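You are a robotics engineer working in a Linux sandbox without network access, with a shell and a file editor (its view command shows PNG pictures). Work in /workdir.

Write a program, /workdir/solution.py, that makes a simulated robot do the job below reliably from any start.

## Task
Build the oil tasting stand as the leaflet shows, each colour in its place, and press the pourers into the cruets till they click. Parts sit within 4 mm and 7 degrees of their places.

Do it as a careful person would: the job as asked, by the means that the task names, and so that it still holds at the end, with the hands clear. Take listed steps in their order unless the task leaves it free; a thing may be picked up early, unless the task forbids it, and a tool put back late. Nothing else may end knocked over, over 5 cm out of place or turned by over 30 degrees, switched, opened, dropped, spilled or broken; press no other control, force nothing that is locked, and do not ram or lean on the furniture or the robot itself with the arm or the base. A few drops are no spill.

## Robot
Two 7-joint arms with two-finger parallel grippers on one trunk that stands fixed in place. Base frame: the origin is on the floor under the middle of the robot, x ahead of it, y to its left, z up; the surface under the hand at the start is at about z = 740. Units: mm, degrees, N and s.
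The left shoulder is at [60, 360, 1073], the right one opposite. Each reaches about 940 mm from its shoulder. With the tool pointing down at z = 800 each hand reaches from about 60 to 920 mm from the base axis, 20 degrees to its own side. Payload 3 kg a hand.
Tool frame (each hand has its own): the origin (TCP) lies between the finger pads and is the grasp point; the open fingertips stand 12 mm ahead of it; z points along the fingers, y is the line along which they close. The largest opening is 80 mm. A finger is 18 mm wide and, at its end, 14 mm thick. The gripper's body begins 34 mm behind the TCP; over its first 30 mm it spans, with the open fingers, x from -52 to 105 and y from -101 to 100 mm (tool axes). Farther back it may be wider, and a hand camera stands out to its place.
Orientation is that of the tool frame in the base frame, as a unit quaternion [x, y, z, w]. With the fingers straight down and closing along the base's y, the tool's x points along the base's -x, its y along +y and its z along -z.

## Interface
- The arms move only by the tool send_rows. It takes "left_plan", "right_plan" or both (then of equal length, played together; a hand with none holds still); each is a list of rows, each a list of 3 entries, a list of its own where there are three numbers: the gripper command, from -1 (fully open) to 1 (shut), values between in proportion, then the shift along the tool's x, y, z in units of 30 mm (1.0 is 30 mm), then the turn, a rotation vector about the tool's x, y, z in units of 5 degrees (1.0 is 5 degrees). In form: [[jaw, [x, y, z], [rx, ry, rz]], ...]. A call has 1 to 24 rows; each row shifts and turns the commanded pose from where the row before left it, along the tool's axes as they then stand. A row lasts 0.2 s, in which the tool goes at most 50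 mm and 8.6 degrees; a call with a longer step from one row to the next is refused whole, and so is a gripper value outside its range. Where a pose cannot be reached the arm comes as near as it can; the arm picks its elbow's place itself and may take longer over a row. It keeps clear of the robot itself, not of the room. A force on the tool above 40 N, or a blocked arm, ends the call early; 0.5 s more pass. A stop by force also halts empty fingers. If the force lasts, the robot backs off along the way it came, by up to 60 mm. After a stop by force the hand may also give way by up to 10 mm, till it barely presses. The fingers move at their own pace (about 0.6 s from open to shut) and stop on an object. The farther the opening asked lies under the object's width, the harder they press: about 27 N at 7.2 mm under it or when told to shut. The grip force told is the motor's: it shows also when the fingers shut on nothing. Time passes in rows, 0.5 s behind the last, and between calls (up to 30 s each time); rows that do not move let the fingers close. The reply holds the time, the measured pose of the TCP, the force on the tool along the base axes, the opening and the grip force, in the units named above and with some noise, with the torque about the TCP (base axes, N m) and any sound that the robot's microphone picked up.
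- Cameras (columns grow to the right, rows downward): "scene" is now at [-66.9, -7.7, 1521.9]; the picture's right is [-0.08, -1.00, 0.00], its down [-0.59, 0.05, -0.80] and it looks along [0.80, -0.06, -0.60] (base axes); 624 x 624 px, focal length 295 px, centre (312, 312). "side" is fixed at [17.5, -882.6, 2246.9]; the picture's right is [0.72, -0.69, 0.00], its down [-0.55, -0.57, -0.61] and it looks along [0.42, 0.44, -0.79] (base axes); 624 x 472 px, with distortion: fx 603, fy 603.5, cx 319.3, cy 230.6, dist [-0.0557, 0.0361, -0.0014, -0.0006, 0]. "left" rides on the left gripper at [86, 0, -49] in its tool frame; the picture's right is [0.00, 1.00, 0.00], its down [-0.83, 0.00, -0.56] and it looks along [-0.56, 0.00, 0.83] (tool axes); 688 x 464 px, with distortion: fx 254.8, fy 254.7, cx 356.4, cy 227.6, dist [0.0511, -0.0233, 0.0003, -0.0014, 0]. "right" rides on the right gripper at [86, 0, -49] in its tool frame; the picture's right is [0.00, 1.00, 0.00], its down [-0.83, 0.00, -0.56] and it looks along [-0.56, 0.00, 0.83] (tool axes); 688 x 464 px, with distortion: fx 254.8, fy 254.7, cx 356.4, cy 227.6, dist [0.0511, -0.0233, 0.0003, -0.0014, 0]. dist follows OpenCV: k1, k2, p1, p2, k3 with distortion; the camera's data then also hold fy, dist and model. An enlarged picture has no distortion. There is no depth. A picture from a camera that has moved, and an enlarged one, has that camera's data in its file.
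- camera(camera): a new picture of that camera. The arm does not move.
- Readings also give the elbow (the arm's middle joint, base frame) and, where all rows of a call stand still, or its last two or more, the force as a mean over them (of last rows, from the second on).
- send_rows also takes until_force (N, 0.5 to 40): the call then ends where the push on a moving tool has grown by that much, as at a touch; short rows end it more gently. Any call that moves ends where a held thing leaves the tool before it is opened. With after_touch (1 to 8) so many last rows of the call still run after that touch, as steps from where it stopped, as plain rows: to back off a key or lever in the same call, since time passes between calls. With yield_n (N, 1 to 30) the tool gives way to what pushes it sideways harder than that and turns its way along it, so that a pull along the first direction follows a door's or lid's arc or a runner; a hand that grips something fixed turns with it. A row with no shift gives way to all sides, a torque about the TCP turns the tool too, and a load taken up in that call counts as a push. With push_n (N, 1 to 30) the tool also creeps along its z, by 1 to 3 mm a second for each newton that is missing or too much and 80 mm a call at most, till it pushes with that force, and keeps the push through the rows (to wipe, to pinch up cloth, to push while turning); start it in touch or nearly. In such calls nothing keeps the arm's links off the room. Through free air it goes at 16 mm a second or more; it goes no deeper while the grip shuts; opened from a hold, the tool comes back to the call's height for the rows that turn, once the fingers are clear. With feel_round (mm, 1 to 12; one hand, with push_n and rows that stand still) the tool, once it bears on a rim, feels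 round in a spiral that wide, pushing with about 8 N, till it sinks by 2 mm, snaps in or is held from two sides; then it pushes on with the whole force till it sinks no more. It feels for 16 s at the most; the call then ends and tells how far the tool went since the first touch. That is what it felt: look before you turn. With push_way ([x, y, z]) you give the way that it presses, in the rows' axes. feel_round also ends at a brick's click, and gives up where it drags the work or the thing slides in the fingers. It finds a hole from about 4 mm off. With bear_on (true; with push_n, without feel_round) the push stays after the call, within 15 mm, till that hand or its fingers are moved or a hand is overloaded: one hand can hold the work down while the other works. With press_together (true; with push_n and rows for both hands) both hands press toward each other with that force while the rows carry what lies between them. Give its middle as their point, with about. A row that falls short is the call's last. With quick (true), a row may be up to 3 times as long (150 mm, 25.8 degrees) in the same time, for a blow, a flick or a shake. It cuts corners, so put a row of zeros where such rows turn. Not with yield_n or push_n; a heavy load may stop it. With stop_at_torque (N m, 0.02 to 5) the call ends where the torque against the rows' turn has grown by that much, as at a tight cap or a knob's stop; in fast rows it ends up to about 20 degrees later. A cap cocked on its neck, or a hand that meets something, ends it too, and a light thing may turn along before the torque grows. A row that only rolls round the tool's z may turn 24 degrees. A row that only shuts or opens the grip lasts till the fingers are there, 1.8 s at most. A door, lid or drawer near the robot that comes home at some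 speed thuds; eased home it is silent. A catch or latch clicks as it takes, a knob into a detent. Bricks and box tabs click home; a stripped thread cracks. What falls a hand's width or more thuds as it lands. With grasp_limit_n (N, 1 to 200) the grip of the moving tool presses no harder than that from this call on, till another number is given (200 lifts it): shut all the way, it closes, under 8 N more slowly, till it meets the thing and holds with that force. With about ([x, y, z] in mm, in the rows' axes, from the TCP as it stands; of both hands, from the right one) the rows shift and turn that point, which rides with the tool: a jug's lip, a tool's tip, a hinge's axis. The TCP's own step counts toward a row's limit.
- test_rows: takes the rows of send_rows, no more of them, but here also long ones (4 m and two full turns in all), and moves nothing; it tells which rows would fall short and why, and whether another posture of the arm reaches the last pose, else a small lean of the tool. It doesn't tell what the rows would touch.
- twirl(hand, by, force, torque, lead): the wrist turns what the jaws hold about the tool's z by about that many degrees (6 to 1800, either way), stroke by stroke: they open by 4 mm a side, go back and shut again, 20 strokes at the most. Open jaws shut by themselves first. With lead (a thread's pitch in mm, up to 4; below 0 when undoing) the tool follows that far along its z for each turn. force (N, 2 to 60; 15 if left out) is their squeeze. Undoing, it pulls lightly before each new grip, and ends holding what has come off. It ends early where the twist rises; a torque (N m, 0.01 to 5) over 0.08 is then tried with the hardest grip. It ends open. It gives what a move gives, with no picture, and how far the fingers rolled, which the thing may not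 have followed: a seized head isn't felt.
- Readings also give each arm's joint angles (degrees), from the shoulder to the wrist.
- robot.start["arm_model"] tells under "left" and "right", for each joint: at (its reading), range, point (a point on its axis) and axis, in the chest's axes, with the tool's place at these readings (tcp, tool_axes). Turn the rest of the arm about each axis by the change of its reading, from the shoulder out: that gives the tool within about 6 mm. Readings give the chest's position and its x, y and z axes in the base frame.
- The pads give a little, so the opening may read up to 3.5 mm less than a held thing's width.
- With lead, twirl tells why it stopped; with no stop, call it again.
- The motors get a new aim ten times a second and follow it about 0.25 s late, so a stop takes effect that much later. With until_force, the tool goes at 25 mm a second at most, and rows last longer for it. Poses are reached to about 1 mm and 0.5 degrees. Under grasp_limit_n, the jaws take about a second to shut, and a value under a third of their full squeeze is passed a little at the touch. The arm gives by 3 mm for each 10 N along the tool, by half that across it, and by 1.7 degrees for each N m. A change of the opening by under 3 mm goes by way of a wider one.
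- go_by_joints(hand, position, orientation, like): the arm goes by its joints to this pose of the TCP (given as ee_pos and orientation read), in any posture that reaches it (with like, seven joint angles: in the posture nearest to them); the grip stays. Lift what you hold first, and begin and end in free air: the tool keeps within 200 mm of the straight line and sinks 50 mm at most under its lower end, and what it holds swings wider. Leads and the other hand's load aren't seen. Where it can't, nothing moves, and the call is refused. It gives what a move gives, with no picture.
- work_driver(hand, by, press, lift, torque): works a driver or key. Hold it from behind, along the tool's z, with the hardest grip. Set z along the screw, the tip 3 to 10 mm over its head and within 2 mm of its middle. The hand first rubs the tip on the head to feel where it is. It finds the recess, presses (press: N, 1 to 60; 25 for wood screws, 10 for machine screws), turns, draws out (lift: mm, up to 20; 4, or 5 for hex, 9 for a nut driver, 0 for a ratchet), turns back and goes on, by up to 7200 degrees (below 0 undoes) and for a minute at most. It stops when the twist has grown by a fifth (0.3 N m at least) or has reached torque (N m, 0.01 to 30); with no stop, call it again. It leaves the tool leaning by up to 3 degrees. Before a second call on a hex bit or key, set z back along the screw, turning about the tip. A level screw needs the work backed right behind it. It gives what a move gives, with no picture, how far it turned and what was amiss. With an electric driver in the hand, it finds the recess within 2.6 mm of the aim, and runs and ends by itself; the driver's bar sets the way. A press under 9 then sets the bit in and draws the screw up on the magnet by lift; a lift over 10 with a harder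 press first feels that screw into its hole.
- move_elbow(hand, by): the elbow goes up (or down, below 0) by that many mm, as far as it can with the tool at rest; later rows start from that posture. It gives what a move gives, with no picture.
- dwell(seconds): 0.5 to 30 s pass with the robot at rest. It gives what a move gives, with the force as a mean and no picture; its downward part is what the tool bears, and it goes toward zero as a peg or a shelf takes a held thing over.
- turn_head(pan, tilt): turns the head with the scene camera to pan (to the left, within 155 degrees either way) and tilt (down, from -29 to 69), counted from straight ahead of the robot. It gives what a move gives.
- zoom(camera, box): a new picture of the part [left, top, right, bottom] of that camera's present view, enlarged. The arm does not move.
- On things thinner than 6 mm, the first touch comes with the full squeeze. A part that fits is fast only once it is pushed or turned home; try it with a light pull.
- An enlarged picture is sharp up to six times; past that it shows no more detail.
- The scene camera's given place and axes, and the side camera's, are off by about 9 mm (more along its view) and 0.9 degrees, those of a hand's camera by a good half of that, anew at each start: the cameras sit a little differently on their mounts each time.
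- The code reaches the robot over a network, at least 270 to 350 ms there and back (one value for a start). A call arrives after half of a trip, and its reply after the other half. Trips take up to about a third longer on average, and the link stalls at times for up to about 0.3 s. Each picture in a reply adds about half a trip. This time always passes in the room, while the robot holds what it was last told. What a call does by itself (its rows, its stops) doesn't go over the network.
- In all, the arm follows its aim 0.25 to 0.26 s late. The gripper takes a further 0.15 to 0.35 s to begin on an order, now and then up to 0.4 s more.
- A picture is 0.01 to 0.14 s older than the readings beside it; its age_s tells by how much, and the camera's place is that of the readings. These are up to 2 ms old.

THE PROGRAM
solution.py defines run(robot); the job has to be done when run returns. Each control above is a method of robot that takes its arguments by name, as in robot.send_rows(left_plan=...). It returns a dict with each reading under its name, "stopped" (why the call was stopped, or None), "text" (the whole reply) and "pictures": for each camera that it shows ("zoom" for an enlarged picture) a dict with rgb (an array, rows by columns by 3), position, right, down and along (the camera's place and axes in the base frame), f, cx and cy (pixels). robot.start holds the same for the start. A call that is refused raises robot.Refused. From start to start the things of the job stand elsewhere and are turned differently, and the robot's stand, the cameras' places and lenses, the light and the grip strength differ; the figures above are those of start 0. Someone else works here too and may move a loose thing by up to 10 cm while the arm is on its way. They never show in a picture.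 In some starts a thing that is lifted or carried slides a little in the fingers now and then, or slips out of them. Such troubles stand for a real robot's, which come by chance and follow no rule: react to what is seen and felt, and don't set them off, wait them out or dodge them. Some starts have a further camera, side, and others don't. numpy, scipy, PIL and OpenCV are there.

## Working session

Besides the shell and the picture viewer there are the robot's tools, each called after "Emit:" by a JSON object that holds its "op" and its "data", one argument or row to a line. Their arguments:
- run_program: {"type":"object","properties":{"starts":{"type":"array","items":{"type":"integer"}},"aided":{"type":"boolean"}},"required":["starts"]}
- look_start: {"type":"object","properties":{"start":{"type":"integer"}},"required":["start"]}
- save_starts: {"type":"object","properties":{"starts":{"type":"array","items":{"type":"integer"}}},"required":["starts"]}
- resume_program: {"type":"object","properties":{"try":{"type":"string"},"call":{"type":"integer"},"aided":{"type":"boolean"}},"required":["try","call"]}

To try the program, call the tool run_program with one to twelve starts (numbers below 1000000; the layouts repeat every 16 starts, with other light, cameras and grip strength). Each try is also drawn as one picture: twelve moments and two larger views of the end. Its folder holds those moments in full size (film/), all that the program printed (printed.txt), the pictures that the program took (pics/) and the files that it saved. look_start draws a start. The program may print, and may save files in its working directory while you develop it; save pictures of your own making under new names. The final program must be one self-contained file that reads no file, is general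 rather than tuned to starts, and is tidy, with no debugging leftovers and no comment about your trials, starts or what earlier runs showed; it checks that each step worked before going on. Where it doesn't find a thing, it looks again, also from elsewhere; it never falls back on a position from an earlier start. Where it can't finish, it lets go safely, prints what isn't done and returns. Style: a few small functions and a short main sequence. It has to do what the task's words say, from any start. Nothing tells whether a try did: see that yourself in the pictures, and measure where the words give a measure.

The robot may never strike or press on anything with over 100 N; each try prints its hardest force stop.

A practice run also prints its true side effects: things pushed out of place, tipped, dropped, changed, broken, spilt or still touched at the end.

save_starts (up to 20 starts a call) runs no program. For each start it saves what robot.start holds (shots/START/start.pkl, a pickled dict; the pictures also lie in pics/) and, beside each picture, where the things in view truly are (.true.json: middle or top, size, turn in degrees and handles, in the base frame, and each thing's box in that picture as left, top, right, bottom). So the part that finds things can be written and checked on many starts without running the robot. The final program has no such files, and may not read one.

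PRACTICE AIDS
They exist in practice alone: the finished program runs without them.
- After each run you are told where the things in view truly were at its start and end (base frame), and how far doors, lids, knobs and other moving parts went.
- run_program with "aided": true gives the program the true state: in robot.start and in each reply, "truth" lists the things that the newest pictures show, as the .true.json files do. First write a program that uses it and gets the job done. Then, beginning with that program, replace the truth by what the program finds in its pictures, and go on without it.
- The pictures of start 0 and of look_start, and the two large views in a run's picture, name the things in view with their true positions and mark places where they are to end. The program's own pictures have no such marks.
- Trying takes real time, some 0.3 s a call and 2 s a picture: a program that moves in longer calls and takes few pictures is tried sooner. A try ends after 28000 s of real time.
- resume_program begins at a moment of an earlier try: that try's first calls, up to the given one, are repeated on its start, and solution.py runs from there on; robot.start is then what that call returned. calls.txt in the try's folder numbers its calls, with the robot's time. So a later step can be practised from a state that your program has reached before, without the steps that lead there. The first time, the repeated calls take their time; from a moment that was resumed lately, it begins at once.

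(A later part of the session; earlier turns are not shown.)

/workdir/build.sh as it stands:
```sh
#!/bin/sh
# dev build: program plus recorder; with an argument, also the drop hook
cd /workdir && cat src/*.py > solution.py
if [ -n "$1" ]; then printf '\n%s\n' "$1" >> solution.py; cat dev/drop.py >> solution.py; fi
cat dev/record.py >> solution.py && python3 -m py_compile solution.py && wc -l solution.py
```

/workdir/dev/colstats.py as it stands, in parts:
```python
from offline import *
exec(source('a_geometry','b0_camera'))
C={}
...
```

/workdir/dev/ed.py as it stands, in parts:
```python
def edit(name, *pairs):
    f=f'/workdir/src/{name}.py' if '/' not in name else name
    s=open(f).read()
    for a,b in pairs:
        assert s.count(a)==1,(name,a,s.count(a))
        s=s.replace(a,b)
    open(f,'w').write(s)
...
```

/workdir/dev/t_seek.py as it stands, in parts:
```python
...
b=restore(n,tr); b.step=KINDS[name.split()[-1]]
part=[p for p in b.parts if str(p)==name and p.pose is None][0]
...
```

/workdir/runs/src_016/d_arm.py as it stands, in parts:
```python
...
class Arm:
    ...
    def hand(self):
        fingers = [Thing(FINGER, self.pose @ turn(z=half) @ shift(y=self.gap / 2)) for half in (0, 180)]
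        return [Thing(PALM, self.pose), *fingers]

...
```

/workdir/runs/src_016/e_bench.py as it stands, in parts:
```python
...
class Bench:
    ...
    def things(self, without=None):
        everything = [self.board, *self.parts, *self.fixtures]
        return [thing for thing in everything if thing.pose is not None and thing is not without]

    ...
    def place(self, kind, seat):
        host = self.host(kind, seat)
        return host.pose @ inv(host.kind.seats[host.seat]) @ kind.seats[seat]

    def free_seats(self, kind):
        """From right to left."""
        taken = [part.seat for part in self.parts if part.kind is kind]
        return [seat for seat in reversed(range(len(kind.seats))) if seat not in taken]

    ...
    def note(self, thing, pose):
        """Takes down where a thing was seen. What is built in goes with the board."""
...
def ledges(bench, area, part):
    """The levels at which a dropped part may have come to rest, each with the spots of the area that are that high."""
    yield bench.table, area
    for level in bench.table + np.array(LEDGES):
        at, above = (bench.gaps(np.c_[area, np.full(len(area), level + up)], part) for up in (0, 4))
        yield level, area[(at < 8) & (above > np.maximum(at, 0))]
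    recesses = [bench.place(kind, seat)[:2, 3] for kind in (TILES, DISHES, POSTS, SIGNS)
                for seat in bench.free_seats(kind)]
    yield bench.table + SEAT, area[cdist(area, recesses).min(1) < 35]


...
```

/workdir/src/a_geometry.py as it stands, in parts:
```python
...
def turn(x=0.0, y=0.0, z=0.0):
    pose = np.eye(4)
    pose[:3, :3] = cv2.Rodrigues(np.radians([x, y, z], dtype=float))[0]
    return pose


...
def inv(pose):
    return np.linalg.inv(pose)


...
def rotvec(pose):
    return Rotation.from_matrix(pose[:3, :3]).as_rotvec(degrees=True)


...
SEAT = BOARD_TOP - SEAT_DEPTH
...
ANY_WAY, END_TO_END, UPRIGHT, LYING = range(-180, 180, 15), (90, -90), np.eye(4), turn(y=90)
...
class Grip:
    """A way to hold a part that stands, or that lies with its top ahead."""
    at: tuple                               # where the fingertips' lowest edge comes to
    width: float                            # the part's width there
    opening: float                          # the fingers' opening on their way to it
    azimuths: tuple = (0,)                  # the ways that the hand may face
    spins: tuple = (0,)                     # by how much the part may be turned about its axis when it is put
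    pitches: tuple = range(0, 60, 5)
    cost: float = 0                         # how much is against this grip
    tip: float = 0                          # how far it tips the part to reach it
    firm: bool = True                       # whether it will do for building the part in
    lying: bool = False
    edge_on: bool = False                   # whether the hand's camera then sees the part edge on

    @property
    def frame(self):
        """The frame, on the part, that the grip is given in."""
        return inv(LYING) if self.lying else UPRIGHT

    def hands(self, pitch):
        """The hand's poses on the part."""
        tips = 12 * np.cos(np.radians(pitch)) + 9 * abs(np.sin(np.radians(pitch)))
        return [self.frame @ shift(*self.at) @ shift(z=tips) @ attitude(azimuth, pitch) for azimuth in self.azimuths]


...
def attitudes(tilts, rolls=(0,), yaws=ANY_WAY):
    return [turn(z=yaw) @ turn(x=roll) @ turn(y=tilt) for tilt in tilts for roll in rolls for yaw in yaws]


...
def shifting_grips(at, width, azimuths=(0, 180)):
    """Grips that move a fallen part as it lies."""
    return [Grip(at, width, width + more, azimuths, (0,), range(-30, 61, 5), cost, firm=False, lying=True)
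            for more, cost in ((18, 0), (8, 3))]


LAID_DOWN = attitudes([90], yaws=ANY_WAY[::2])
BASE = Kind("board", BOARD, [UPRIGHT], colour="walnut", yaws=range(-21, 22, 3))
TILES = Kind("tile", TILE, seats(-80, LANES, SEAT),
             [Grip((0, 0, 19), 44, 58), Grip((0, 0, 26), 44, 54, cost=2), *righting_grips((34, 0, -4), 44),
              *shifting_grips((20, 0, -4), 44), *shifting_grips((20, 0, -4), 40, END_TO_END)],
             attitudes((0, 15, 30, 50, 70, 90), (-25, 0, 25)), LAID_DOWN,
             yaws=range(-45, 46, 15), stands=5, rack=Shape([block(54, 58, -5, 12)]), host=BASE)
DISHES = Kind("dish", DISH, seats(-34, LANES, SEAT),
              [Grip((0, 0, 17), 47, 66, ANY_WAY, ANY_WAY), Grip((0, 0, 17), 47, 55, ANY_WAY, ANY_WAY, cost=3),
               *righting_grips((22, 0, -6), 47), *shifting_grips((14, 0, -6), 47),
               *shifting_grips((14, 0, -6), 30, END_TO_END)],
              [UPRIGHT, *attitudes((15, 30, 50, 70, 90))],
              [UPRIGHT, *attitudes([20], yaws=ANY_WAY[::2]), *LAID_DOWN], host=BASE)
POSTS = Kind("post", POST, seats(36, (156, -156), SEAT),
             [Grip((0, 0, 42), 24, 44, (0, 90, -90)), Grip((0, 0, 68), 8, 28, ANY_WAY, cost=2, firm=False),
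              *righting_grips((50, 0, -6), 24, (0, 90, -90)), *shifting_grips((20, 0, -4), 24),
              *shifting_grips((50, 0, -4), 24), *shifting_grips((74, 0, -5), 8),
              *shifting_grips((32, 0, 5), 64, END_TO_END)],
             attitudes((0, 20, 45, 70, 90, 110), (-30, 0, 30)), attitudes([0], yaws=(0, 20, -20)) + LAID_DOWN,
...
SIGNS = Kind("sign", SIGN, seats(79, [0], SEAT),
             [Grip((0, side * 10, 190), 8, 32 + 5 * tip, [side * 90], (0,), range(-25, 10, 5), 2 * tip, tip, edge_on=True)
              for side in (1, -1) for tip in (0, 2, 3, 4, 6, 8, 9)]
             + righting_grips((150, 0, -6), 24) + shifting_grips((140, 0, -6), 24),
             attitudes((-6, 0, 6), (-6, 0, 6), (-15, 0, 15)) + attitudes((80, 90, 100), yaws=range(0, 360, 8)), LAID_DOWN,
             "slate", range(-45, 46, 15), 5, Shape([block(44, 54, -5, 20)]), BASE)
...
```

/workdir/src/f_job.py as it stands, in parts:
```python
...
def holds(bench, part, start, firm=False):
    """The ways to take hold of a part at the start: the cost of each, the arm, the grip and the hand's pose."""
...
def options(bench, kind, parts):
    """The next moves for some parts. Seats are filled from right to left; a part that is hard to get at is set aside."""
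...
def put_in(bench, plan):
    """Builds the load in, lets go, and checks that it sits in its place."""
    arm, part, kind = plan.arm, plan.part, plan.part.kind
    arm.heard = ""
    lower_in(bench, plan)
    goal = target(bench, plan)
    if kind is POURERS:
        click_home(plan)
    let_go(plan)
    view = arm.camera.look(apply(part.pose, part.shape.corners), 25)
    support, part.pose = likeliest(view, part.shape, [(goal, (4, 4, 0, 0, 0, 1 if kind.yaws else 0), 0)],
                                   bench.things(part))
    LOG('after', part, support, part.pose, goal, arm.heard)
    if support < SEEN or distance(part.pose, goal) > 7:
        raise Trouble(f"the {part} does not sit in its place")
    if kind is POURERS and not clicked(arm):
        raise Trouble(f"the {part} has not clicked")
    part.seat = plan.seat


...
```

```bash
cd /workdir; cat src/c_plan.py src/d_arm.py; cat dev/notes.py dev/record.py dev/ed.py
```

```text
# ---------------------------------------------------------------- room for the hand

HAND_BOXES = np.array([
    [(-22, -102, -50), (22, 102, -34)], [(-32, -104, -98), (32, 104, -50)],      # palm
    [(-52, -16, -82), (-28, 16, -40)], [(-48, -92, -160), (48, 92, -98)],        # its back, flange
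    [(72, -15, -72), (105, 15, -34)], [(30, -7, -84), (75, 7, -58)]], float)     # camera, its stalk
FINGER_BOXES = np.array([[(-9, 0, -7), (9, 14, 12)], [(-10, 8, -15), (10, 20, -7)],
                         [(-11, 6, -34), (11, 26.5, -15)]], float)
FINGER = Shape([block(*(high - low)[:2], low[2], high[2], y=(low + high)[1] / 2) for low, high in FINGER_BOXES])
PALM = Shape([block(44, 204, -50, -34)], step=50.0)
GROUND = np.array([[(-230, -900, -40), (600, 900, 2)], [(-95, -181, 0), (95, 181, 26)]], float)     # table, board
WRIST_BACK, WRIST_OFFSET, WRIST_RADIUS = 207.0, 88.0, 55.0
UPPER_ARM, FOREARM, ARM_LENGTH = 326.6, 392.8, 714.0
SIDESTEPS = (-70, 0), (-50, 60), (-50, -60), (0, 80), (0, -80)


def finger_boxes(gap):
    one = FINGER_BOXES + (0, gap / 2, 0)
    return np.concatenate([one, np.sort(one * (1, -1, 1), axis=1)])


def headroom(bench, pose, points):
    """How far the points, given in the frame of a pose, stay from the table and the board."""
    return box_distances(GROUND, apply(inv(bench.board.pose) @ pose, points)).min()


def wrist_balls(arm, pose):
    """Middles of the balls that the wrist may fill, in the tool's frame. It juts out roughly toward the elbow."""
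    elbow, joint = arm.shoulder, np.array([(WRIST_OFFSET, y, -WRIST_BACK) for y in (0, -70, 70)])
    for _ in range(3):
        x, y, _ = apply(inv(pose), elbow)
        jut = np.degrees(np.arctan2(y, x))
        span = apply(pose @ turn(z=jut), joint[0]) - arm.shoulder
        length = np.linalg.norm(span)
        lift = np.arcsin(span[2] / length) + np.arccos(
            np.clip((UPPER_ARM ** 2 + length ** 2 - FOREARM ** 2) / (2 * UPPER_ARM * length), -1, 1))
        elbow = arm.shoulder + UPPER_ARM * np.r_[np.cos(lift) * unit(span[:2]), np.sin(lift)]
    easing = np.clip((-45 - (wrap(arm.outward * jut + 45) - 45)) * 0.6, -50, 50) * arm.outward
    return np.concatenate([apply(turn(z=jut + swing), joint) for swing in (0, easing)] + [[(0, 0, -WRIST_BACK)]])


def clearance(bench, arm, poses, gap, obstacles):
    """The least distance of a hand at these poses, and of its load, from the ground and the obstacles' points."""
    boxes, least = np.concatenate([HAND_BOXES, finger_boxes(gap)]), 99.0
    for pose in poses:
        points, balls = apply(inv(pose), obstacles), wrist_balls(arm, pose)
        near = points[(np.abs(points - (25, 0, -70)) < (110, 135, 115)).all(1)]
        wrist = cdist(balls, points[points[:, 2] < -120]).min(initial=headroom(bench, pose, balls)) - WRIST_RADIUS
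        least = box_distances(boxes, near).min(initial=min(least, wrist, headroom(bench, pose, corners_of(HAND_BOXES))))
        if arm.load:
            least = min(least, headroom(bench, pose @ arm.hold, arm.load.shape.corners))
            least = box_distances(arm.load.shape.boxes, apply(inv(arm.hold), points)).min(initial=least)
        if least < 0:
            break
    return least


def roll(arm, pose):
    """How far a hand is turned, the way that its wrist goes farthest, from having its camera on the far side."""
    x, y = pose[:2, 3] - arm.shoulder[:2]
    return wrap(arm.outward * (heading(pose) + 180 - np.degrees(np.arctan2(y, x))) - 120) + 120


def strain(arm, pose):
    """How awkward a pose is for an arm; infinite where it is out of reach."""
    x, y, z = apply(inv(pose), arm.shoulder)
    stretch, rolled = np.hypot(np.hypot(x, y) - WRIST_OFFSET, z + WRIST_BACK), roll(arm, pose)
    if stretch > ARM_LENGTH or not -28 < rolled < 270:
        return np.inf
    outward = pose[:2, 3] - arm.shoulder[:2]
    forward = np.degrees(np.arcsin(pose[:2, 2] @ unit(outward)))
    cramped = max(forward - 25 - (np.linalg.norm(outward) - 480) / 10, 0)
    return max(stretch - 680, 0) / 8 + abs(rolled - 10) / 50 + max(-rolled - 10, rolled - 140, 0) / 20 + cramped / 8


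def swing_round(arm, a, b):
    """The corner, if one is needed, that takes a hand from a to b the way round that its wrist allows."""
    by = arm.outward * (roll(arm, b) - roll(arm, a))
    by += wrap(heading(b) - heading(a) - by)
    pitch = np.degrees(np.arcsin([a[2, 0], b[2, 0]])).mean()
    return [shift(*(a + b)[:3, 3] / 2) @ attitude(heading(a) + 180 + by / 2, pitch)] if abs(by) > 120 else []


def route(bench, arm, goal):
    """The corners of a free way to the goal: out of the tight place, across, and in again. A load is kept low."""
    def room(*corners):
        if any(strain(arm, corner) == np.inf for corner in corners[1:]):
            return -np.inf
        poses = sum((between(a, b, 15) for a, b in zip(corners, corners[1:])), [corners[0]])
        return clearance(bench, arm, poses, max(arm.opening, arm.gap), obstacles)

    def ways_out(end, z, sidesteps):
        top, needed = at_height(end, max(z, end[2, 3])), min(room(end) - 1, 10)
        ways = [[top]] + [[shift(*step) @ pose for pose in way] for step in sidesteps for way in ([top], [end, top])]
        return [way for way in ways if room(way[-1]) > 15 and room(end, *way) > needed][:3]

    obstacles = bench.obstacles(arm.load)
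    heights = np.arange(min(arm.pose[2, 3], goal[2, 3]), bench.table + 420, 20)
    for sidesteps in ((), SIDESTEPS):
        for z in sorted(heights, key=lambda z: z < bench.table + 150 and not arm.load):
            for out, back in itertools.product(ways_out(arm.pose, z, sidesteps), ways_out(goal, z, sidesteps)):
                middle = swing_round(arm, out[-1], back[-1])
                if room(out[-1], *middle, back[-1]) > 15:
                    return *out, *middle, *back[::-1], goal
    raise Trouble(f"the {arm.side} hand finds no free way")


# ---------------------------------------------------------------- the arms

WIDE_OPEN, SHUT = 80.0, 0.0
AT_EASE = [0, 20, 0, 105, 0, 45, -175]      # joint angles: the elbow up, the hand's camera on the far side


class Arm:
    """One arm: what it last read, its camera, and the part that it carries."""

    def __init__(self, robot, side):
        self.robot, self.side, self.outward = robot, side, 1 if side == "left" else -1
        chest = np.array(robot.start["chest position"])
        self.shoulder = chest + (60, 360 * self.outward, 0) @ np.array(robot.start["chest axes"])
        self.rest = shift(*self.shoulder + (660, 70 * self.outward, 30)) @ attitude(0, 10)
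        self.opening, self.heard, self.load, self.hold = WIDE_OPEN, "", None, None
        self.read(robot.start)
        self.camera = Camera(robot, side, robot.start["pictures"][side], self)

    def read(self, reply):
        self.pose = shift(*reply[self.side + "_ee_pos"])
        self.pose[:3, :3] = Rotation.from_quat(reply[self.side + "_orientation"]).as_matrix()
        self.gap, self.joints = reply[self.side + "_finger_gap"], reply[self.side + "_joint angles"]
        self.heard += reply.get("heard") or ""
        if self.load:
            self.load.pose = self.pose @ self.hold

    def carry(self, part, pose):
        """Notes that the part lies in the fingers, at this pose."""
        self.load, self.hold, part.pose = part, inv(self.pose) @ pose, pose

    def hand(self):
        fingers = [Thing(FINGER, self.pose @ turn(z=half) @ shift(y=self.gap / 2)) for half in (0, 180)]
        return [Thing(PALM, self.pose), *fingers]

    def rows(self, poses):
        steps = [inv(a) @ b for a, b in zip([self.pose, *poses], poses)]
        return [[1 - 2 * self.opening / WIDE_OPEN, (step[:3, 3] / 30).tolist(), (rotvec(step) / 5).tolist()]
                for step in steps]

    def reaches(self, *goals):
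        """Whether the arm could take the hand through the goals."""
        poses = [pose for a, b in zip((self.pose, *goals), goals) for pose in (*swing_round(self, a, b), b)]
        return "fall short" not in self.robot.test_rows(**{self.side + "_plan": self.rows(poses)})["text"]

    def play(self, poses, **options):
        """Sends the hand through the poses. Returns why it stopped early, or None."""
        rows = self.rows(poses)
        for first in range(0, len(rows), 24):
            reply = self.robot.send_rows(**{self.side + "_plan": rows[first:first + 24]}, **options)
            self.read(reply)
            if self.load and self.gap < 3:
                lost, self.load = self.load, None
                lost.lose()
                raise Trouble(f"the {lost} is no longer in the fingers")
            if reply["stopped"]:
                return reply["stopped"]
        return None

    def go(self, *goals):
        """Moves through free air by way of the goals, and comes to rest at the last."""
        for _ in range(3):
            legs = [between(a, b, 25 if self.load else 40) + [b] for a, b in zip((self.pose, *goals), goals)]
            stopped = self.play(sum(legs, []) + [goals[-1]])
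            if stopped:
                raise Trouble(f"the {self.side} arm was stopped: {stopped}")
            goals = goals[-1:]
            if distance(self.pose, goals[0]) < 2 and angle(self.pose, goals[0]) < 0.9:
                return
        if distance(self.pose, goals[0]) > 6 or angle(self.pose, goals[0]) > 3:
            raise Trouble(f"the {self.side} arm falls short")

    def unwind(self):
        """From high in the air, goes to rest in an easy posture."""
        orientation = Rotation.from_matrix(self.rest[:3, :3]).as_quat().tolist()
        with contextlib.suppress(self.robot.Refused):
            self.read(self.robot.go_by_joints(hand=self.side, position=self.rest[:3, 3].tolist(),
                                              orientation=orientation, like=AT_EASE))
        self.go(*swing_round(self, self.pose, self.rest), self.rest)

    def slide(self, by, step, **options):
        """Shifts the hand in a straight line. Returns why it stopped early, or None."""
        goal = shift(*by) @ self.pose
        return self.play(between(self.pose, goal, step) + [goal], **options)

    def press(self, force, rows, **options):
        """Pushes straight down."""
        self.play([self.pose] * rows, push_n=force, push_way=(-self.pose[2, :3]).tolist(), **options)

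    def grip(self, opening):
        self.opening = min(opening, WIDE_OPEN)
        if opening > SHUT:
            self.load = None
        self.play([self.pose])
from offline import *
import functools
def LOG(*a): pass
@functools.lru_cache(16)
def notes(n): return pickle.load(open(rundir(n)+'/notes.pkl','rb'))
KINDS={k.name:k for k in STEPS+(BASE,)}
def true_of(n,e):
    L=load(n); c=e['call']; kind=e['name'].split()[-1]; ref=e['pose'] if e['pose'] is not None else e['expected']
    if kind not in SH or kind=='pourer' or ref is None or L[c][0]!='zoom': return None
    T=[t for t in L[c][2].get('truth',[]) if t['name'].endswith(kind)]
    return min(T,key=lambda t:distance(tpose(t),ref),default=None)
def f(a,d=1): return '('+' '.join(f'{x:.{d}f}' for x in np.ravel(a))+')'
def line(n,e):
    s=f"{e['call']} {e['tag']} {e['name']} {f(e['value'],2) if np.any(e['value']) else ''}"
    if e['pose'] is not None:
        s+=' d'+f((e['pose']-e['expected'])[:3,3])+' r'+f(rotvec(e['pose']@inv(e['expected']))) if e['expected'] is not None else f(e['pose'][:3,3],0)
    t=true_of(n,e) if e['tag'] in('pre','hold','after','nb') else None
    if t and e['pose'] is not None: s+=' vsT'+f((e['pose']-tpose(t))[:3,3])+(f" tilt{t['tilt']}" if t['tilt'] else '')
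    return s+' '+' '.join(str(m) for m in e['more'])
def tell(n,a=0,b=9999,tags=None,name=''):
    for e in notes(n):
        if a<=e['call']<=b and (tags is None and e['tag']!='nb' or tags and e['tag'] in tags) and name in e['name']: print(line(n,e))
def restore(n,e):
    """A Bench as it was at a note, and the rig to rebuild views."""
    r=Rig(n); st=e['state']; b=Bench.__new__(Bench); b.arms=list(r.arms.values()); b.head=r.cams['scene']; b.table,b.colours=st['table'],st['colours']
    for k,c in r.cams.items(): c.error,c.white=st['cams'][k]
    th=[Thing(KINDS[k].shape,p,c,KINDS[k],s) if isinstance(k,str) else Thing(KINDS[k[0]].rack if k else LEAFLET,p) for k,c,p,s in st['things']]
    b.board,b.parts,b.fixtures=th[0],th[1:21],th[21:]
    j=e['call']
    while 'left_ee_pos' not in r.L[j][2]: j-=1
    for a in b.arms:
        a.read(r.L[j][2])
        if a.side in st['loads']: a.load,a.hold=b.parts[st['loads'][a.side][0]],st['loads'][a.side][1]
    b.rig=r; return b
def note_at(n,call,tag=None): return [e for e in notes(n) if e['call']==call and tag in(None,e['tag'])][-1]
def overlay(n,call,tag=None):
    b=restore(n,note_at(n,call,tag)); v=b.rig.view(call); im=(v.rgb*170).clip(0,255).astype(np.uint8)[:,:,::-1].copy()
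    for t in b.things():
        if t.kind:
            for p in v.outline(t.shape,t.pose,b.things(t))[1]: cv2.circle(im,tuple((p*16).round().astype(int).tolist()),14,(255,0,255),-1,cv2.LINE_AA,4)
    return im
def moved(n):
    """Loose things whose true place changed on the table."""
    seen=[]
    for i,l in enumerate(load(n)):
        for t in l[2].get('truth',[]) if l[0] in('zoom','start','camera') else []:
            c=np.array(t['centre']); onboard=610<c[0]<830 and -240<c[1]<140
            if t['foot_top_z'][0]<755 and not onboard and not any(nm==t['name'] and np.linalg.norm(c-p)<3 for nm,p in seen):
                seen.append((t['name'],c))
                if i>36: print('  new at',i,t['name'],c,'tilt',t['tilt'],'| plans',[(e['call'],e['name']) for e in notes(n) if e['tag']=='plan' and e['call']<=i][-2:])
def digest(n):
    """One short line for each put-in: what was not plain."""
    out=[]; cur=''
    for e in notes(n):
        t=e['tag']; d=(e['pose']-e['expected'])[:3,3] if e['pose'] is not None and e['expected'] is not None else None
        if t=='plan': out.append(cur); w=e['name'].split(); cur=f"{e['call']}:{w[0][0]}{w[1][:2]}{e['more'][0][0].upper()}"
        if t=='hold' and (np.linalg.norm(d)>2.5 or angle(e['pose'],e['expected'])>2.5 or e['value'][0]<.42): cur+=f" hold{e['value'][0]:.2f}{f(d,0)}{angle(e['pose'],e['expected']):.0f}"
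        if t=='host' and (np.linalg.norm(d)>2.5 or e['value']<.42): cur+=f" host{e['value']:.2f}{f(d[:2],0)}"
        if t in('lowered','felt','yield','pressed') and (d[2]>1.5 or t!='lowered'): cur+=f" {t[0]}{d[2]:.1f}"
        if t=='after' and (e['value']<.42 or np.linalg.norm(d)>2.5 or ('pourer' in e['name'])!=('snap' in e['more'][0])): cur+=f" after{e['value']:.2f}{f(d[:2],0)}'{e['more'][0]}'"
        if t in('gone','unseen','seated?'): cur+=f" {t}[{e['name']} {e['value']:.2f}]"
        if t=='pre' and (e['value']<.45 or np.linalg.norm(d if d is not None else 9)>5) and cur.count(' ')==0: cur+=f" pre{e['value']:.2f}"
        if t=='trouble': cur+=' TROUBLE'
    print(n[1],' | '.join(c for c in out+[cur] if ' ' in c))
if __name__=='__main__': exec(sys.argv[1])


import pickle, time, traceback
np.set_printoptions(suppress=True, precision=1, linewidth=170)
NOTES, CPU_LIMIT = [], time.process_time() + 1500
def LOG(tag, thing, value, pose, expected, *more):
    NOTES.append(dict(call=len(REC.log) - 1, tag=tag, name=str(thing), value=value, pose=pose, expected=expected, more=more, state=STATE()))
def STATE():
    b = BENCH[0]
    return dict(table=b.table, colours=b.colours, things=[(t.kind.name if t.kind else [k.name for k in STEPS if k.rack is t.shape], t.colour, t.pose, t.seat) for t in [b.board] + b.parts + b.fixtures],
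                cams={c.name: (c.error, c.white) for c in [b.head] + [a.camera for a in b.arms]}, loads={a.side: (b.parts.index(a.load), a.hold) for a in b.arms if a.load})
BENCH = []
_init = Bench.__init__
def _init2(self, robot):
    _init(self, robot); BENCH.append(self)
Bench.__init__ = _init2
class Recorder:
    def __init__(s, robot):
        s._robot, s.start, s.Refused, s.log, s.tag, s.last = robot, robot.start, robot.Refused, [], None, robot.start
        s.log.append(('start', {}, s.strip(robot.start), None))
    def strip(s, r):
        r = dict(r); r['pictures'] = {k: {a: b for a, b in p.items() if a != 'rgb'} for k, p in r.get('pictures', {}).items()}
        return r
    def __getattr__(s, name):
        def call(**kw):
            if time.process_time() > CPU_LIMIT: raise TimeoutError('CPU watchdog')
            r = getattr(s._robot, name)(**kw)
            s.log.append((name, kw, s.strip(r), s.tag)); s.tag = None
            if 'time_s' in r: s.last = r
            return r
        return call
_run = run
def run(robot):
    global REC
    REC = Recorder(robot); t0 = time.process_time()
    try: _run(REC)
    except Exception: print(traceback.format_exc())
    finally:
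        pickle.dump(REC.log, open('log.pkl', 'wb')); pickle.dump(NOTES, open('notes.pkl', 'wb'))
        print('calls', len(REC.log), 'robot time', REC.last.get('time_s'), 'cpu', round(time.process_time() - t0))
def edit(name, *pairs):
    f=f'/workdir/src/{name}.py' if '/' not in name else name
    s=open(f).read()
    for a,b in pairs:
        assert s.count(a)==1,(name,a,s.count(a))
        s=s.replace(a,b)
    open(f,'w').write(s)
def between(name,a,b,new):
    f=f'/workdir/src/{name}.py'; s=open(f).read(); i=s.index(a); j=s.index(b,i) if b else len(s)
    open(f,'w').write(s[:i]+new+s[j:])
```

```bash
cd /workdir; export OMP_NUM_THREADS=1 OPENBLAS_NUM_THREADS=1; ./build.sh; python3 dev/notes.py "
n=(21,511)
tell(n,0,9999,tags=('plan','host','after','trouble','felt','yield','lowered','pre'))
" | cut -c1-170 | head -90
```

```text
1566 solution.py
32 plan blue tile (0.70)(689 -465 744) right 0 [ -0. -25.  -0.] 0
36 pre blue tile (0.73) d(1.3 0.8 0.0) r(0.0 0.0 0.4) vsT(0.8 0.7 -0.6) 
42 host walnut board (0.82) d(0.2 0.1 0.0) r(0.0 0.0 -0.0) 
46 lowered blue tile  d(-0.5 0.1 14.6) r(0.0 -0.1 -0.3) 
50 lowered blue tile  d(1.9 -0.4 0.5) r(0.2 0.3 0.1) 
53 after blue tile (0.79) d(0.2 -0.0 0.0) r(0.0 0.0 0.7) vsT(0.5 0.3 -0.6) 
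54 plan red tile (6.66)(790 -465 744) right 1 [ -0. -30.  -0.] 0
58 pre red tile (0.77) d(1.0 0.2 0.0) r(0.0 0.0 0.5) vsT(0.9 0.4 -0.6) 
65 host walnut board (0.89) d(-0.3 -0.0 0.0) r(0.0 0.0 -0.0) 
69 lowered red tile  d(0.4 0.3 0.2) r(-0.1 -0.2 0.1) 
72 after red tile (0.78) d(1.3 0.3 0.0) r(0.0 0.0 0.3) vsT(1.3 0.6 -0.6) 
73 plan green tile (4.97)(639 -464 744) right 1 [ -0. -25.  -0.] 0
77 pre green tile (0.77) d(1.7 -0.3 0.0) r(0.0 0.0 0.5) vsT(0.5 0.2 -0.6) 
85 host walnut board (0.88) d(0.1 0.0 0.0) r(0.0 0.0 -0.0) 
89 lowered green tile  d(-0.5 -0.7 15.1) r(0.4 0.1 0.2) 
93 lowered green tile  d(1.5 0.2 15.0) r(-0.2 0.1 -0.3) 
97 lowered green tile  d(-1.6 -0.0 15.4) r(-0.2 0.1 0.2) 
101 lowered green tile  d(0.2 1.9 15.2) r(0.2 -0.1 0.1) 
105 lowered green tile  d(-0.8 -1.0 14.9) r(-0.2 -0.1 -0.3) 
109 lowered green tile  d(0.4 -0.3 14.4) r(-0.1 0.3 0.2) 
110 felt green tile  d(0.7 4.0 0.9) r(0.3 0.1 0.6) 
113 after green tile (0.78) d(-0.5 4.6 0.0) r(0.0 0.0 0.6) vsT(0.8 1.0 -0.6) 
113 trouble None  no tile can be found and reached
124 pre walnut board (0.79) d(-1.2 4.0 0.0) r(0.0 0.0 -0.1) 
124 pre yellow tile (0.59) d(0.1 0.2 0.0) r(0.0 0.0 -1.1) vsT(-0.3 0.7 -0.6) 
124 pre yellow dish (0.67) d(0.5 -0.6 0.0) r(0.0 0.0 0.0) vsT(0.1 0.5 -0.6) 
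124 pre green dish (0.63) d(-0.0 -0.0 0.0) r(0.0 0.0 0.0) vsT(0.1 0.6 -0.6) 
124 pre red dish (0.57) d(-0.0 -0.0 0.0) r(0.0 0.0 0.0) vsT(0.5 0.1 -0.6) 
124 pre blue dish (0.60) d(-0.0 -0.0 0.0) r(0.0 0.0 0.0) vsT(0.2 -0.2 -0.6) 
124 pre oak post (0.66) d(-0.0 -0.0 0.0) r(0.0 0.0 -0.3) vsT(0.1 0.9 -0.6) 
124 pre oak post (0.66) d(-0.1 -0.1 0.0) r(0.0 0.0 -0.7) vsT(0.8 0.1 -0.6) 
124 pre oak rail (0.77) d(0.0 -0.0 0.0) r(0.0 0.0 0.0) vsT(-0.1 0.4 -0.6) 
124 pre yellow cruet (0.55) d(-0.0 0.1 0.0) r(0.0 0.0 0.0) vsT(0.6 0.6 -0.6) 
124 pre green cruet (0.53) d(-0.2 0.2 0.0) r(0.0 0.0 0.0) vsT(-0.1 0.7 -0.6) 
124 pre red cruet (0.57) d(-0.1 -0.0 0.0) r(0.0 0.0 0.0) vsT(0.1 1.0 -0.6) 
124 pre blue cruet (0.61) d(-0.2 0.3 0.0) r(0.0 0.0 0.0) vsT(0.1 1.5 -0.6) 
124 pre steel pourer (0.57) d(2.0 -0.9 0.0) r(0.0 0.0 0.0) 
124 pre steel pourer (0.48) d(2.1 -0.7 0.0) r(0.0 0.0 0.0) 
124 pre steel pourer (0.55) d(-0.0 0.1 0.0) r(0.0 0.0 0.0) 
124 pre steel pourer (0.49) d(1.2 -1.0 0.0) r(0.0 0.0 0.0) 
124 pre slate sign (0.57) d(0.0 -0.0 0.0) r(0.0 0.0 0.0) vsT(-2.5 1.2 -0.6) 
124 trouble None  no tile can be found and reached
```

```bash
cd /workdir; export OMP_NUM_THREADS=1 OPENBLAS_NUM_THREADS=1; cat > /tmp/e1.py <<'EOF'
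from ed import *
edit('f_job',("""    part.seat = plan.seat
""","""    part.seat, part.pose = plan.seat, goal
"""))
EOF
cd dev; PYTHONPATH=. python3 /tmp/e1.py; cd ..; ./build.sh; python3 dev/notes.py "
n=(21,513)
tell(n,0,9999,tags=('plan','trouble','search'),name='')
" | cut -c1-170 | sed -n 18,70p; cat dev/t_seek.py; cat dev/drop.py
```

```text
1566 solution.py
35 search steel pourer (0.54)(665 189 758) 
35 search steel pourer (0.50)(777 188 758) 
35 search yellow tile (0.33)(739 -466 745) 
36 plan blue tile (0.70)(690 -466 745) right 0 [ -0. -25.  -0.] 0
58 plan red tile (5.41)(791 -466 745) right 1 [ -0. -30.  -0.] 0
84 plan green tile (4.47)(639 -465 745) right 1 [ -0. -25.  -0.] 0
95 trouble None  the green tile is no longer in the fingers
106 search green tile (0.19)(630 -351 745) 
109 search green tile (0.32)(626 -351 742) 
110 plan green tile (16.25) d(36.1 0.0 0.0) r(0.0 -0.0 40.8) right 6 [-59. -84.  84.] 0
113 trouble None  the green tile is not where it was
127 search green tile (0.23)(635 -402 745) 
129 search green tile (0.32)(625 -353 742) 
130 plan yellow tile (0.84)(739 -465 745) right 0 [ -0. -25.  -0.] 0
148 trouble None  no tile can be found and reached
161 search green tile (0.16)(633 -350 745) 
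164 search green tile (0.33)(624 -353 742) 
164 trouble None  no tile can be found and reached
"""The search for a dropped part, on the views of a logged survey."""
from notes import *
import notes as N
def LOG(tag,thing,q,pose,exp,*more):
    if tag=='fallen': print('    ',more,round(q,2),None if pose is None else (pose[:3,3].round(),round(heading(pose)),round(lean(pose))),round(time.time()-t0),flush=True)
import offline; offline.LOG=LOG
n=(int(sys.argv[1]),int(sys.argv[2])); name=sys.argv[3]; L=load(n)
tr=[e for e in notes(n) if e['tag']=='trouble'][int(sys.argv[4]) if len(sys.argv)>4 else 0]; print(tr['call'],tr['more'])
b=restore(n,tr); b.step=KINDS[name.split()[-1]]
part=[p for p in b.parts if str(p)==name and p.pose is None][0]
side=[k[:-5] for k in L[tr['call']][1] if k.endswith('_plan')][0]; part.last=shift(*L[tr['call']][2][side+'_ee_pos'])
idx=[i for i in range(tr['call'],len(L)) if L[i][0]=='zoom'][:5]; views=[b.rig.view(i) for i in idx]
print({(tuple(t['centre']),t['yaw'],t['tilt'],tuple(t['foot_top_z'])) for i in idx for t in L[i][2]['truth'] if t['name'].endswith(part.kind.name) and t['tilt']>3})
t0=time.time(); q,pose=seek(b,views,part); print(q,apply(pose,part.shape.middle).round(1),heading(pose),lean(pose),part.shape.lowest(pose)-b.table,time.time()-t0)
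sheet([draw(v,[(part.shape,pose)],others=b.things(part)) for v in views if v.shows(apply(pose,part.shape.core),[]).any()],2,1)


# practice only: lets chosen parts go in mid-carry
_go, _build = Arm.go, build
DROP = dict(rng=None, count={}, at={})
def _go2(self, *goals):
    kind = self.load.kind.name if self.load else None
    if kind and len(goals) > 1:
        if DROP['rng'] is None:
            DROP['rng'] = rng = np.random.default_rng(int(abs(np.sum(REC.start['pictures']['scene']['position'])) * 10) + DROP_SEED)
            DROP['at'] = {k.name: int(rng.integers(len(k.seats))) for k in STEPS if rng.uniform() < DROP_SHARE.get(k.name, 0)}
            print('drops', DROP['at'])
        DROP['count'][kind] = DROP['count'].get(kind, -1) + 1
        if DROP['count'][kind] == DROP['at'].get(kind):
            poses = sum([between(a, b, 25) + [b] for a, b in zip((self.pose, *goals), goals)], []) + [goals[-1]] * 4
            k = int(DROP['rng'].integers(2, len(poses) - 2))
            if k > 20: self.play(poses[:k - 10]); poses = poses[k - 10:]; k = 10
            rows = self.rows(poses[:k + 3])
            for row in rows[k - 1:]: row[0] = 1 - 2 * (self.gap + 10) / 80
            self.read(self.robot.send_rows(**{self.side + '_plan': rows}))
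            print('DROP', self.load, len(REC.log), self.load.pose[:3, 3].round())
            self.play([self.pose]); self.play([self.pose])
    _go(self, *goals)
Arm.go = _go2
def build(bench, kind):
    try: _build(bench, kind)
    except Trouble as e:
        print('FAILED', e)
        if kind not in (TILES, DISHES) and not (kind is CRUETS and len(bench.free_seats(kind)) == 1): raise
        for seat in bench.free_seats(kind):
            part = next(p for p in bench.parts if p.kind is kind and p.seat is None and seat in own_seats(bench, p))
            if part.pose is None: part.pose = shift(300, 0, 0)
            part.seat = seat
        if kind is CRUETS:
            part = bench.loose(POURERS)[-1]; part.seat = seat
```

```bash
cd /workdir; export OMP_NUM_THREADS=1 OPENBLAS_NUM_THREADS=1; rm -f v/a.png; python3 dev/notes.py "
n=(21,513); L=load(n)
idx=[i for i in range(95,130) if L[i][0]=='zoom']; print(idx)
print([ (t['name'],t['centre'],t['tilt'],t['yaw'],t['foot_top_z']) for t in L[112][2]['truth'] if 'tile' in t['name'] or 'dish' in t['name']])
import cv2
ims=[cv2.imread(picfile(n,i)) for i in (109,112,113)]
sheet(ims,2,1)
"
```

```text
[96, 98, 99, 100, 102, 106, 109, 112, 113, 114, 117, 118, 119, 122, 127, 129]
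[('dipping dish', [725.0, -289.0, 755.0], 0, -111.0, [740.0, 770.0]), ('lemon tile', [740.0, -465.0, 765.0], 0, -90.0, [745.0, 785.0]), ('dipping dish', [622.0, -294.0, 755.0], 0, -72.0, [740.0, 770.0]), ('basil tile', [634.0, -376.0, 780.0], 50, -66.0, [751.0, 809.0]), ('dipping dish', [727.0, -380.0, 755.0], 0, -89.0, [740.0, 770.0]), ('chilli tile', [638.0, -85.0, 770.0], 0, -90.0, [750.0, 790.0]), ('dipping dish', [639.0, -378.0, 755.0], 0, -103.0, [740.0, 770.0]), ('garlic tile', [638.0, -152.0, 770.0], 0, -90.0, [750.0, 790.0])]
```

View /workdir/v/a.png

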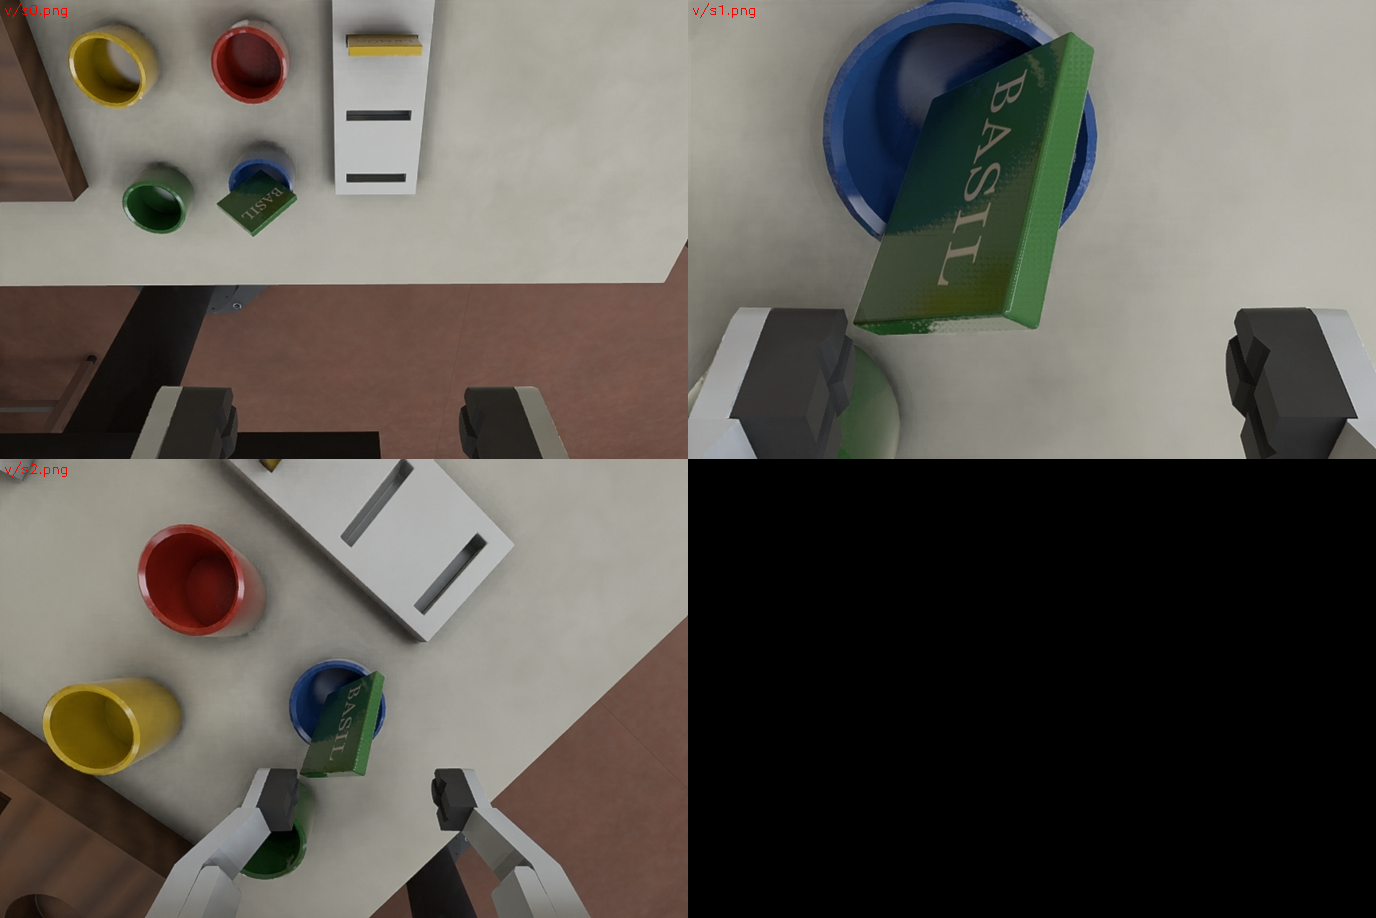

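```bash
cd /workdir; export OMP_NUM_THREADS=1 OPENBLAS_NUM_THREADS=1; cp -r src runs/src_021; cat > /tmp/e1.py <<'EOF'
from ed import *
edit('a_geometry',
('''    """A way to hold a part that stands, or that lies with its top ahead."""''','''    """A way to hold a part that stands, that stands askew, or that lies with its top ahead."""'''),
("""    lying: bool = False
""","""    lying: bool = False
    askew: float = 0
"""),
("return inv(LYING) if self.lying else UPRIGHT","return inv(LYING) if self.lying else turn(x=self.askew)"),
("""LAID_DOWN = attitudes([90], yaws=ANY_WAY[::2])
""","""LAID_DOWN = attitudes([90], yaws=ANY_WAY[::2])
ON_A_CORNER = [leaning @ turn(x=45) for leaning in attitudes((0, 20, 40, 60))]
"""),
("""*shifting_grips((20, 0, -4), 40, END_TO_END)],
             attitudes((0, 15, 30, 50, 70, 90), (-25, 0, 25)), LAID_DOWN,""",
"""*shifting_grips((20, 0, -4), 40, END_TO_END),
              *(Grip((0, side * 12, 20), 6, 30, END_TO_END, (0,), range(-20, 25, 5), 3, firm=False, askew=side * 45,
                     edge_on=True) for side in (1, -1))],
             attitudes((0, 15, 30, 50, 70, 90), (-25, 0, 25)) + ON_A_CORNER, LAID_DOWN,"""))
edit('e_bench',("""    recesses = [bench.place(kind, seat)[:2, 3] for kind in (TILES, DISHES, POSTS, SIGNS)
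                for seat in bench.free_seats(kind)]
    yield bench.table + SEAT, area[cdist(area, recesses).min(1) < 35]
""","""    hollows = [bench.place(kind, seat) for kind in (TILES, DISHES, POSTS, SIGNS) for seat in bench.free_seats(kind)]
    hollows += [dish.pose for dish in bench.things(part) if dish.kind is DISHES]
    yield bench.table + SEAT, area[cdist(area, np.array(hollows)[:, :2, 3]).min(1) < 35]
"""))
EOF
cd dev; PYTHONPATH=. python3 /tmp/e1.py; cd ..; ./build.sh; rm -f v/a.png; python3 dev/t_seek.py 21 513 "green tile"
```

```text
1570 solution.py
95 ('the green tile is no longer in the fingers',)
{((634.0, -376.0, 780.0), -66.0, 50, (751.0, 809.0))}
     (0.0,) 0.17 (array([ 630., -351.,  745.]), -26, 0) 1
     (0.0,) 0.0 (array([640., -16., 750.]), 0, 0) 1
     (0.0,) 0.0 (array([640.,  52., 750.]), 0, 0) 1
     (0.03,) 0.16 (array([ 629., -401.,  740.]), 17, 0) 3
     (0.03,) 0.0 None 3
     (0.03,) 0.0 None 3
     (0.03,) 0.0 None 4
     (0.03,) 0.0 None 4
     (0.03,) 0.19 (array([ 634., -352.,  750.]), -31, 0) 6
     (0.1,) 0.26 (array([ 602., -380.,  754.]), -18, 43) 14
     (0.1,) 0.0 None 14
     (0.1,) 0.0 None 14
     (0.1,) 0.0 None 15
     (0.1,) 0.0 None 15
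     (0.1,) 0.65 (array([ 638., -363.,  765.]), -158, 48) 23
0.5517615359671256 [ 633.7 -377.2  777.8] -157.67972578190634 48.358856732090224 10.0 23.403736114501953
```

View /workdir/v/a.png

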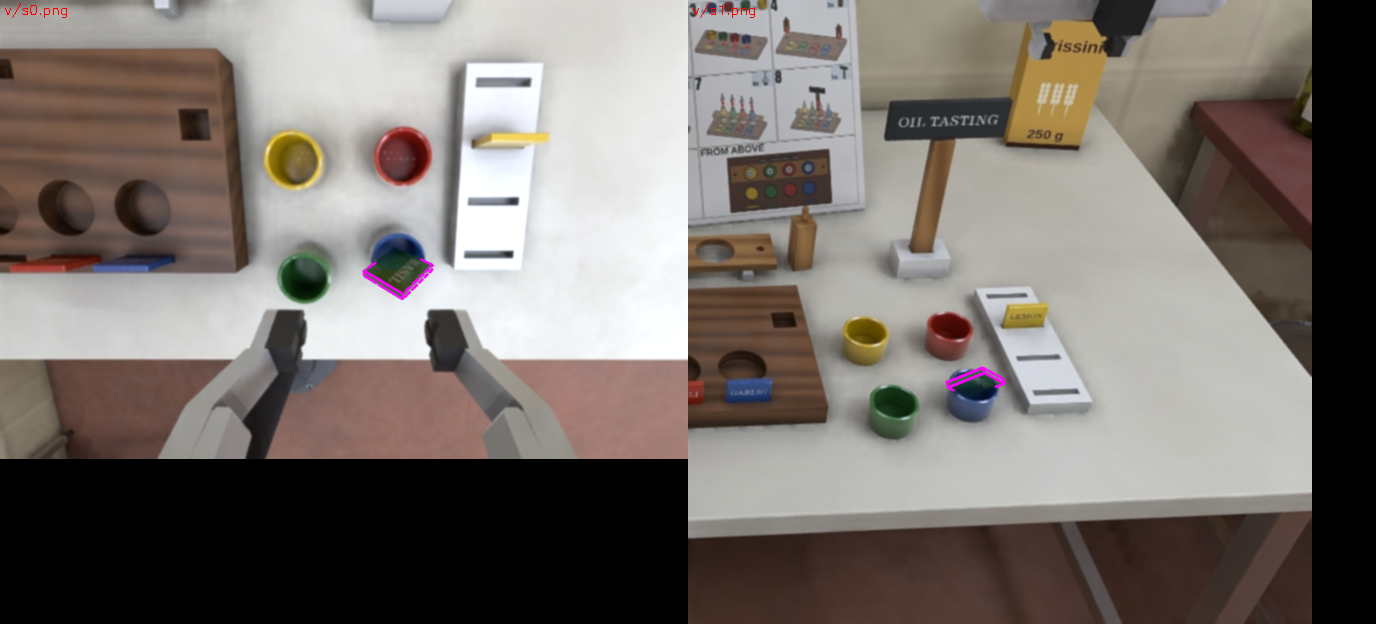

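```bash
cd /workdir; export OMP_NUM_THREADS=1 OPENBLAS_NUM_THREADS=1; ls dev; cat dev/offaim.py; sed -n 1,60p dev/offline.py; cat >> dev/t_seek.py <<'EOF'
b.rooms={}; b.note(part,pose)
for a in b.arms: a.pose=a.rest
print('holds',[(round(c,1),a.side,part.kind.grips.index(g),rotvec(pose@h@turn(x=180)).round()) for c,a,g,h in sorted(holds(b,part,pose),key=lambda w:w[0])[:8]])
ps=sorted(options(b,part.kind,[part]),key=lambda p:p.cost)
for p in ps[:5]: print(round(p.cost,1),p.arm.side,part.kind.grips.index(p.grip),p.seat,None if p.spot is None else p.spot[:3,3].round(),rotvec(p.hand@turn(x=180)).round())
EOF
python3 dev/t_seek.py 21 513 "green tile" | tail -7
```

```text
aided.py
cal_1.pkl
cal_12.pkl
cal_18.pkl
cal_21.pkl
cal_3.pkl
cal_41.pkl
cal_46.pkl
cal_7.pkl
colstats.py
drop.py
ed.py
exp1.py
exp2.py
exp3.py
exp4.py
noclick.py
notes.py
offaim.py
offline.py
record.py
t_aim.py
t_bias.py
t_bias2.py
t_bias3.py
t_cal.py
t_cal2.py
t_cal3.py
t_cruet.py
t_dims.py
t_dims2.py
t_drop.py
t_fall.py
t_false.py
t_hold.py
t_hold2.py
t_leaf.py
t_leaf2.py
t_mask.py
t_oak.py
t_parts.py
t_plan.py
t_pre.py
t_seek.py
t_sign.py
t_slips.py
t_small.py
t_survey.py
t_tmp.py
t_track.py
t_wrist.py


# practice only: dishes alone, aimed a little off
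_insert, _build, RNG = insert, build, np.random.default_rng(1)
def insert(arm, goal, entry, feel=2.5):
    a = RNG.uniform(0, 6.3)
    return _insert(arm, shift(1.0 * np.cos(a), 1.0 * np.sin(a)) @ goal, entry, feel)
def build(bench, kind):
    if kind in (TILES, DISHES, POSTS): _build(bench, kind)
import sys; sys.path.insert(0,'/workdir')
from lg import *
def source(*names): return ''.join(open(f'/workdir/src/{n}.py').read() for n in names)
def picture(n,i):
    p=dict(next(iter(load(n)[i][2]['pictures'].values()))); p['rgb']=cv2.imread(picfile(n,i))[:,:,::-1].copy(); return p
STARTS9=[(9,s) for s in (1,18,3,21,7,41,12,46)]
import os,time
def LOG(*a): pass
exec(source(*sorted(f[:-3] for f in os.listdir('/workdir/src') if f.endswith('.py'))))
class Rig:
    """Rebuilds cameras and views from a log."""
    def __init__(s,n):
        s.n=n; s.L=load(n)
        class R: start=dict(s.L[0][2],pictures={k:dict(v,rgb=np.zeros((464,688,3) if k!='scene' else (624,624,3))) for k,v in s.L[0][2]['pictures'].items()})
        s.arms={k:Arm(R,k) for k in('left','right')}; s.cams={k:a.camera for k,a in s.arms.items()}
        s.cams['scene']=Camera(R,'scene',R.start['pictures']['scene'])
    def view(s,i):
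        cam=s.L[i][1]['camera']
        if cam!='scene':
            j=i
            while cam+'_ee_pos' not in s.L[j][2]: j-=1
            s.arms[cam].read(s.L[j][2])
        return View(picture(s.n,i),s.cams[cam])
def draw(view,items,out=None,others=()):
    im=(view.rgb*170).clip(0,255).astype(np.uint8)[:,:,::-1].copy()
    for shape,pose,*c in items:
        for p in view.outline(shape,pose,others)[1]: cv2.circle(im,tuple((p*16).round().astype(int).tolist()),12,c[0] if c else (255,0,255),-1,cv2.LINE_AA,4)
    if out: cv2.imwrite(out,im)
    return im
def sheet(ims,cols=4,scale=.7):
    for k,im in enumerate(ims): cv2.imwrite(f'v/s{k}.png',im)
    montage([f'v/s{k}.png' for k in range(len(ims))],'v/a.png',cols,scale)
def six(p): return np.r_[p[:3,3],rotvec(p)].round(2)
np.set_printoptions(precision=2)
SH=dict(tile=TILE,dish=DISH,post=POST,rail=RAIL,cruet=CRUET,sign=SIGN,pourer=POURER)
def tshape(t): return SH[t['name'].split()[-1]]
def tpose(t): return shift(*t['centre'][:2],t['foot_top_z'][0])@turn(z=t['yaw']+90)
COL=dict(lemon='yellow',basil='green',chilli='red',garlic='blue')
B=Thing(BOARD,None,'walnut',BASE)
def calibrated(n,scene_idx=None):
    r=Rig(n); S=[r.view(i) for i in tagged(n,lambda t:t['tag']=='survey')[:4]]
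    q,b=find(S[:1],B,740); out=[q]
    q,b=find(S[2:3],B,740); out.append(q); sights=[(S[2],b)]
    for i in tagged(n,lambda t:t['tag']=='board'):
        v=r.view(i); q,b=find([v],B,740); sights.append((v,b)); out.append(q)
    r.board=calibrate(sights); r.S=S; r.q=np.array(out); r.sights=sights
    return r
import pickle
def cached(n):
    """Views of a run-9 start with a stored calibration."""
    f=f'/workdir/dev/cal_{n[1]}.pkl'
    if not os.path.exists(f):
        r=calibrated(n); pickle.dump((r.board,{k:(c.error,c.white) for k,c in r.cams.items()}),open(f,'wb'))
    r=Rig(n); r.board,cal=pickle.load(open(f,'rb'))
    for k,c in r.cams.items(): c.error,c.white=cal[k]
    r.V=[r.view(i) for i in tagged(n,lambda t:t['tag']=='survey')[1:4]+tagged(n,lambda t:t['tag']=='over')]
    r.T={(t['name'],round(t['centre'][0]/20),round(t['centre'][1]/20)):t for l in r.L for t in l[2].get('truth',[])}.values()
    return r
0.5517615359671256 [ 633.7 -377.2  777.8] -157.67972578190634 48.358856732090224 10.0 23.298748016357422
holds [(np.float64(5.1), 'right', 8, array([ 16., -15., -86.])), (np.float64(5.1), 'right', 8, array([ 12., -19., -86.])), (np.float64(5.2), 'right', 8, array([ 20., -11., -85.])), (np.float64(5.3), 'right', 8, array([  9., -23., -87.])), (np.float64(5.5), 'right', 8, array([ 23.,  -7., -84.])), (np.float64(5.6), 'right', 8, array([  5., -27., -88.])), (np.float64(5.6), 'right', 8, array([ 27.,  -3., -82.])), (np.float64(5.9), 'right', 8, array([  1., -31., -88.]))]
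22.0 right 8 None [ 691. -466.  745.] [ 39. -39.  84.]
22.0 right 8 None [ 691. -466.  745.] [ 35. -35.  85.]
22.2 right 8 None [ 691. -466.  745.] [ 31. -31.  86.]
22.3 right 8 None [ 691. -466.  745.] [ 43. -43.  82.]
22.4 right 8 None [ 691. -466.  745.] [ 27. -27.  87.]
```

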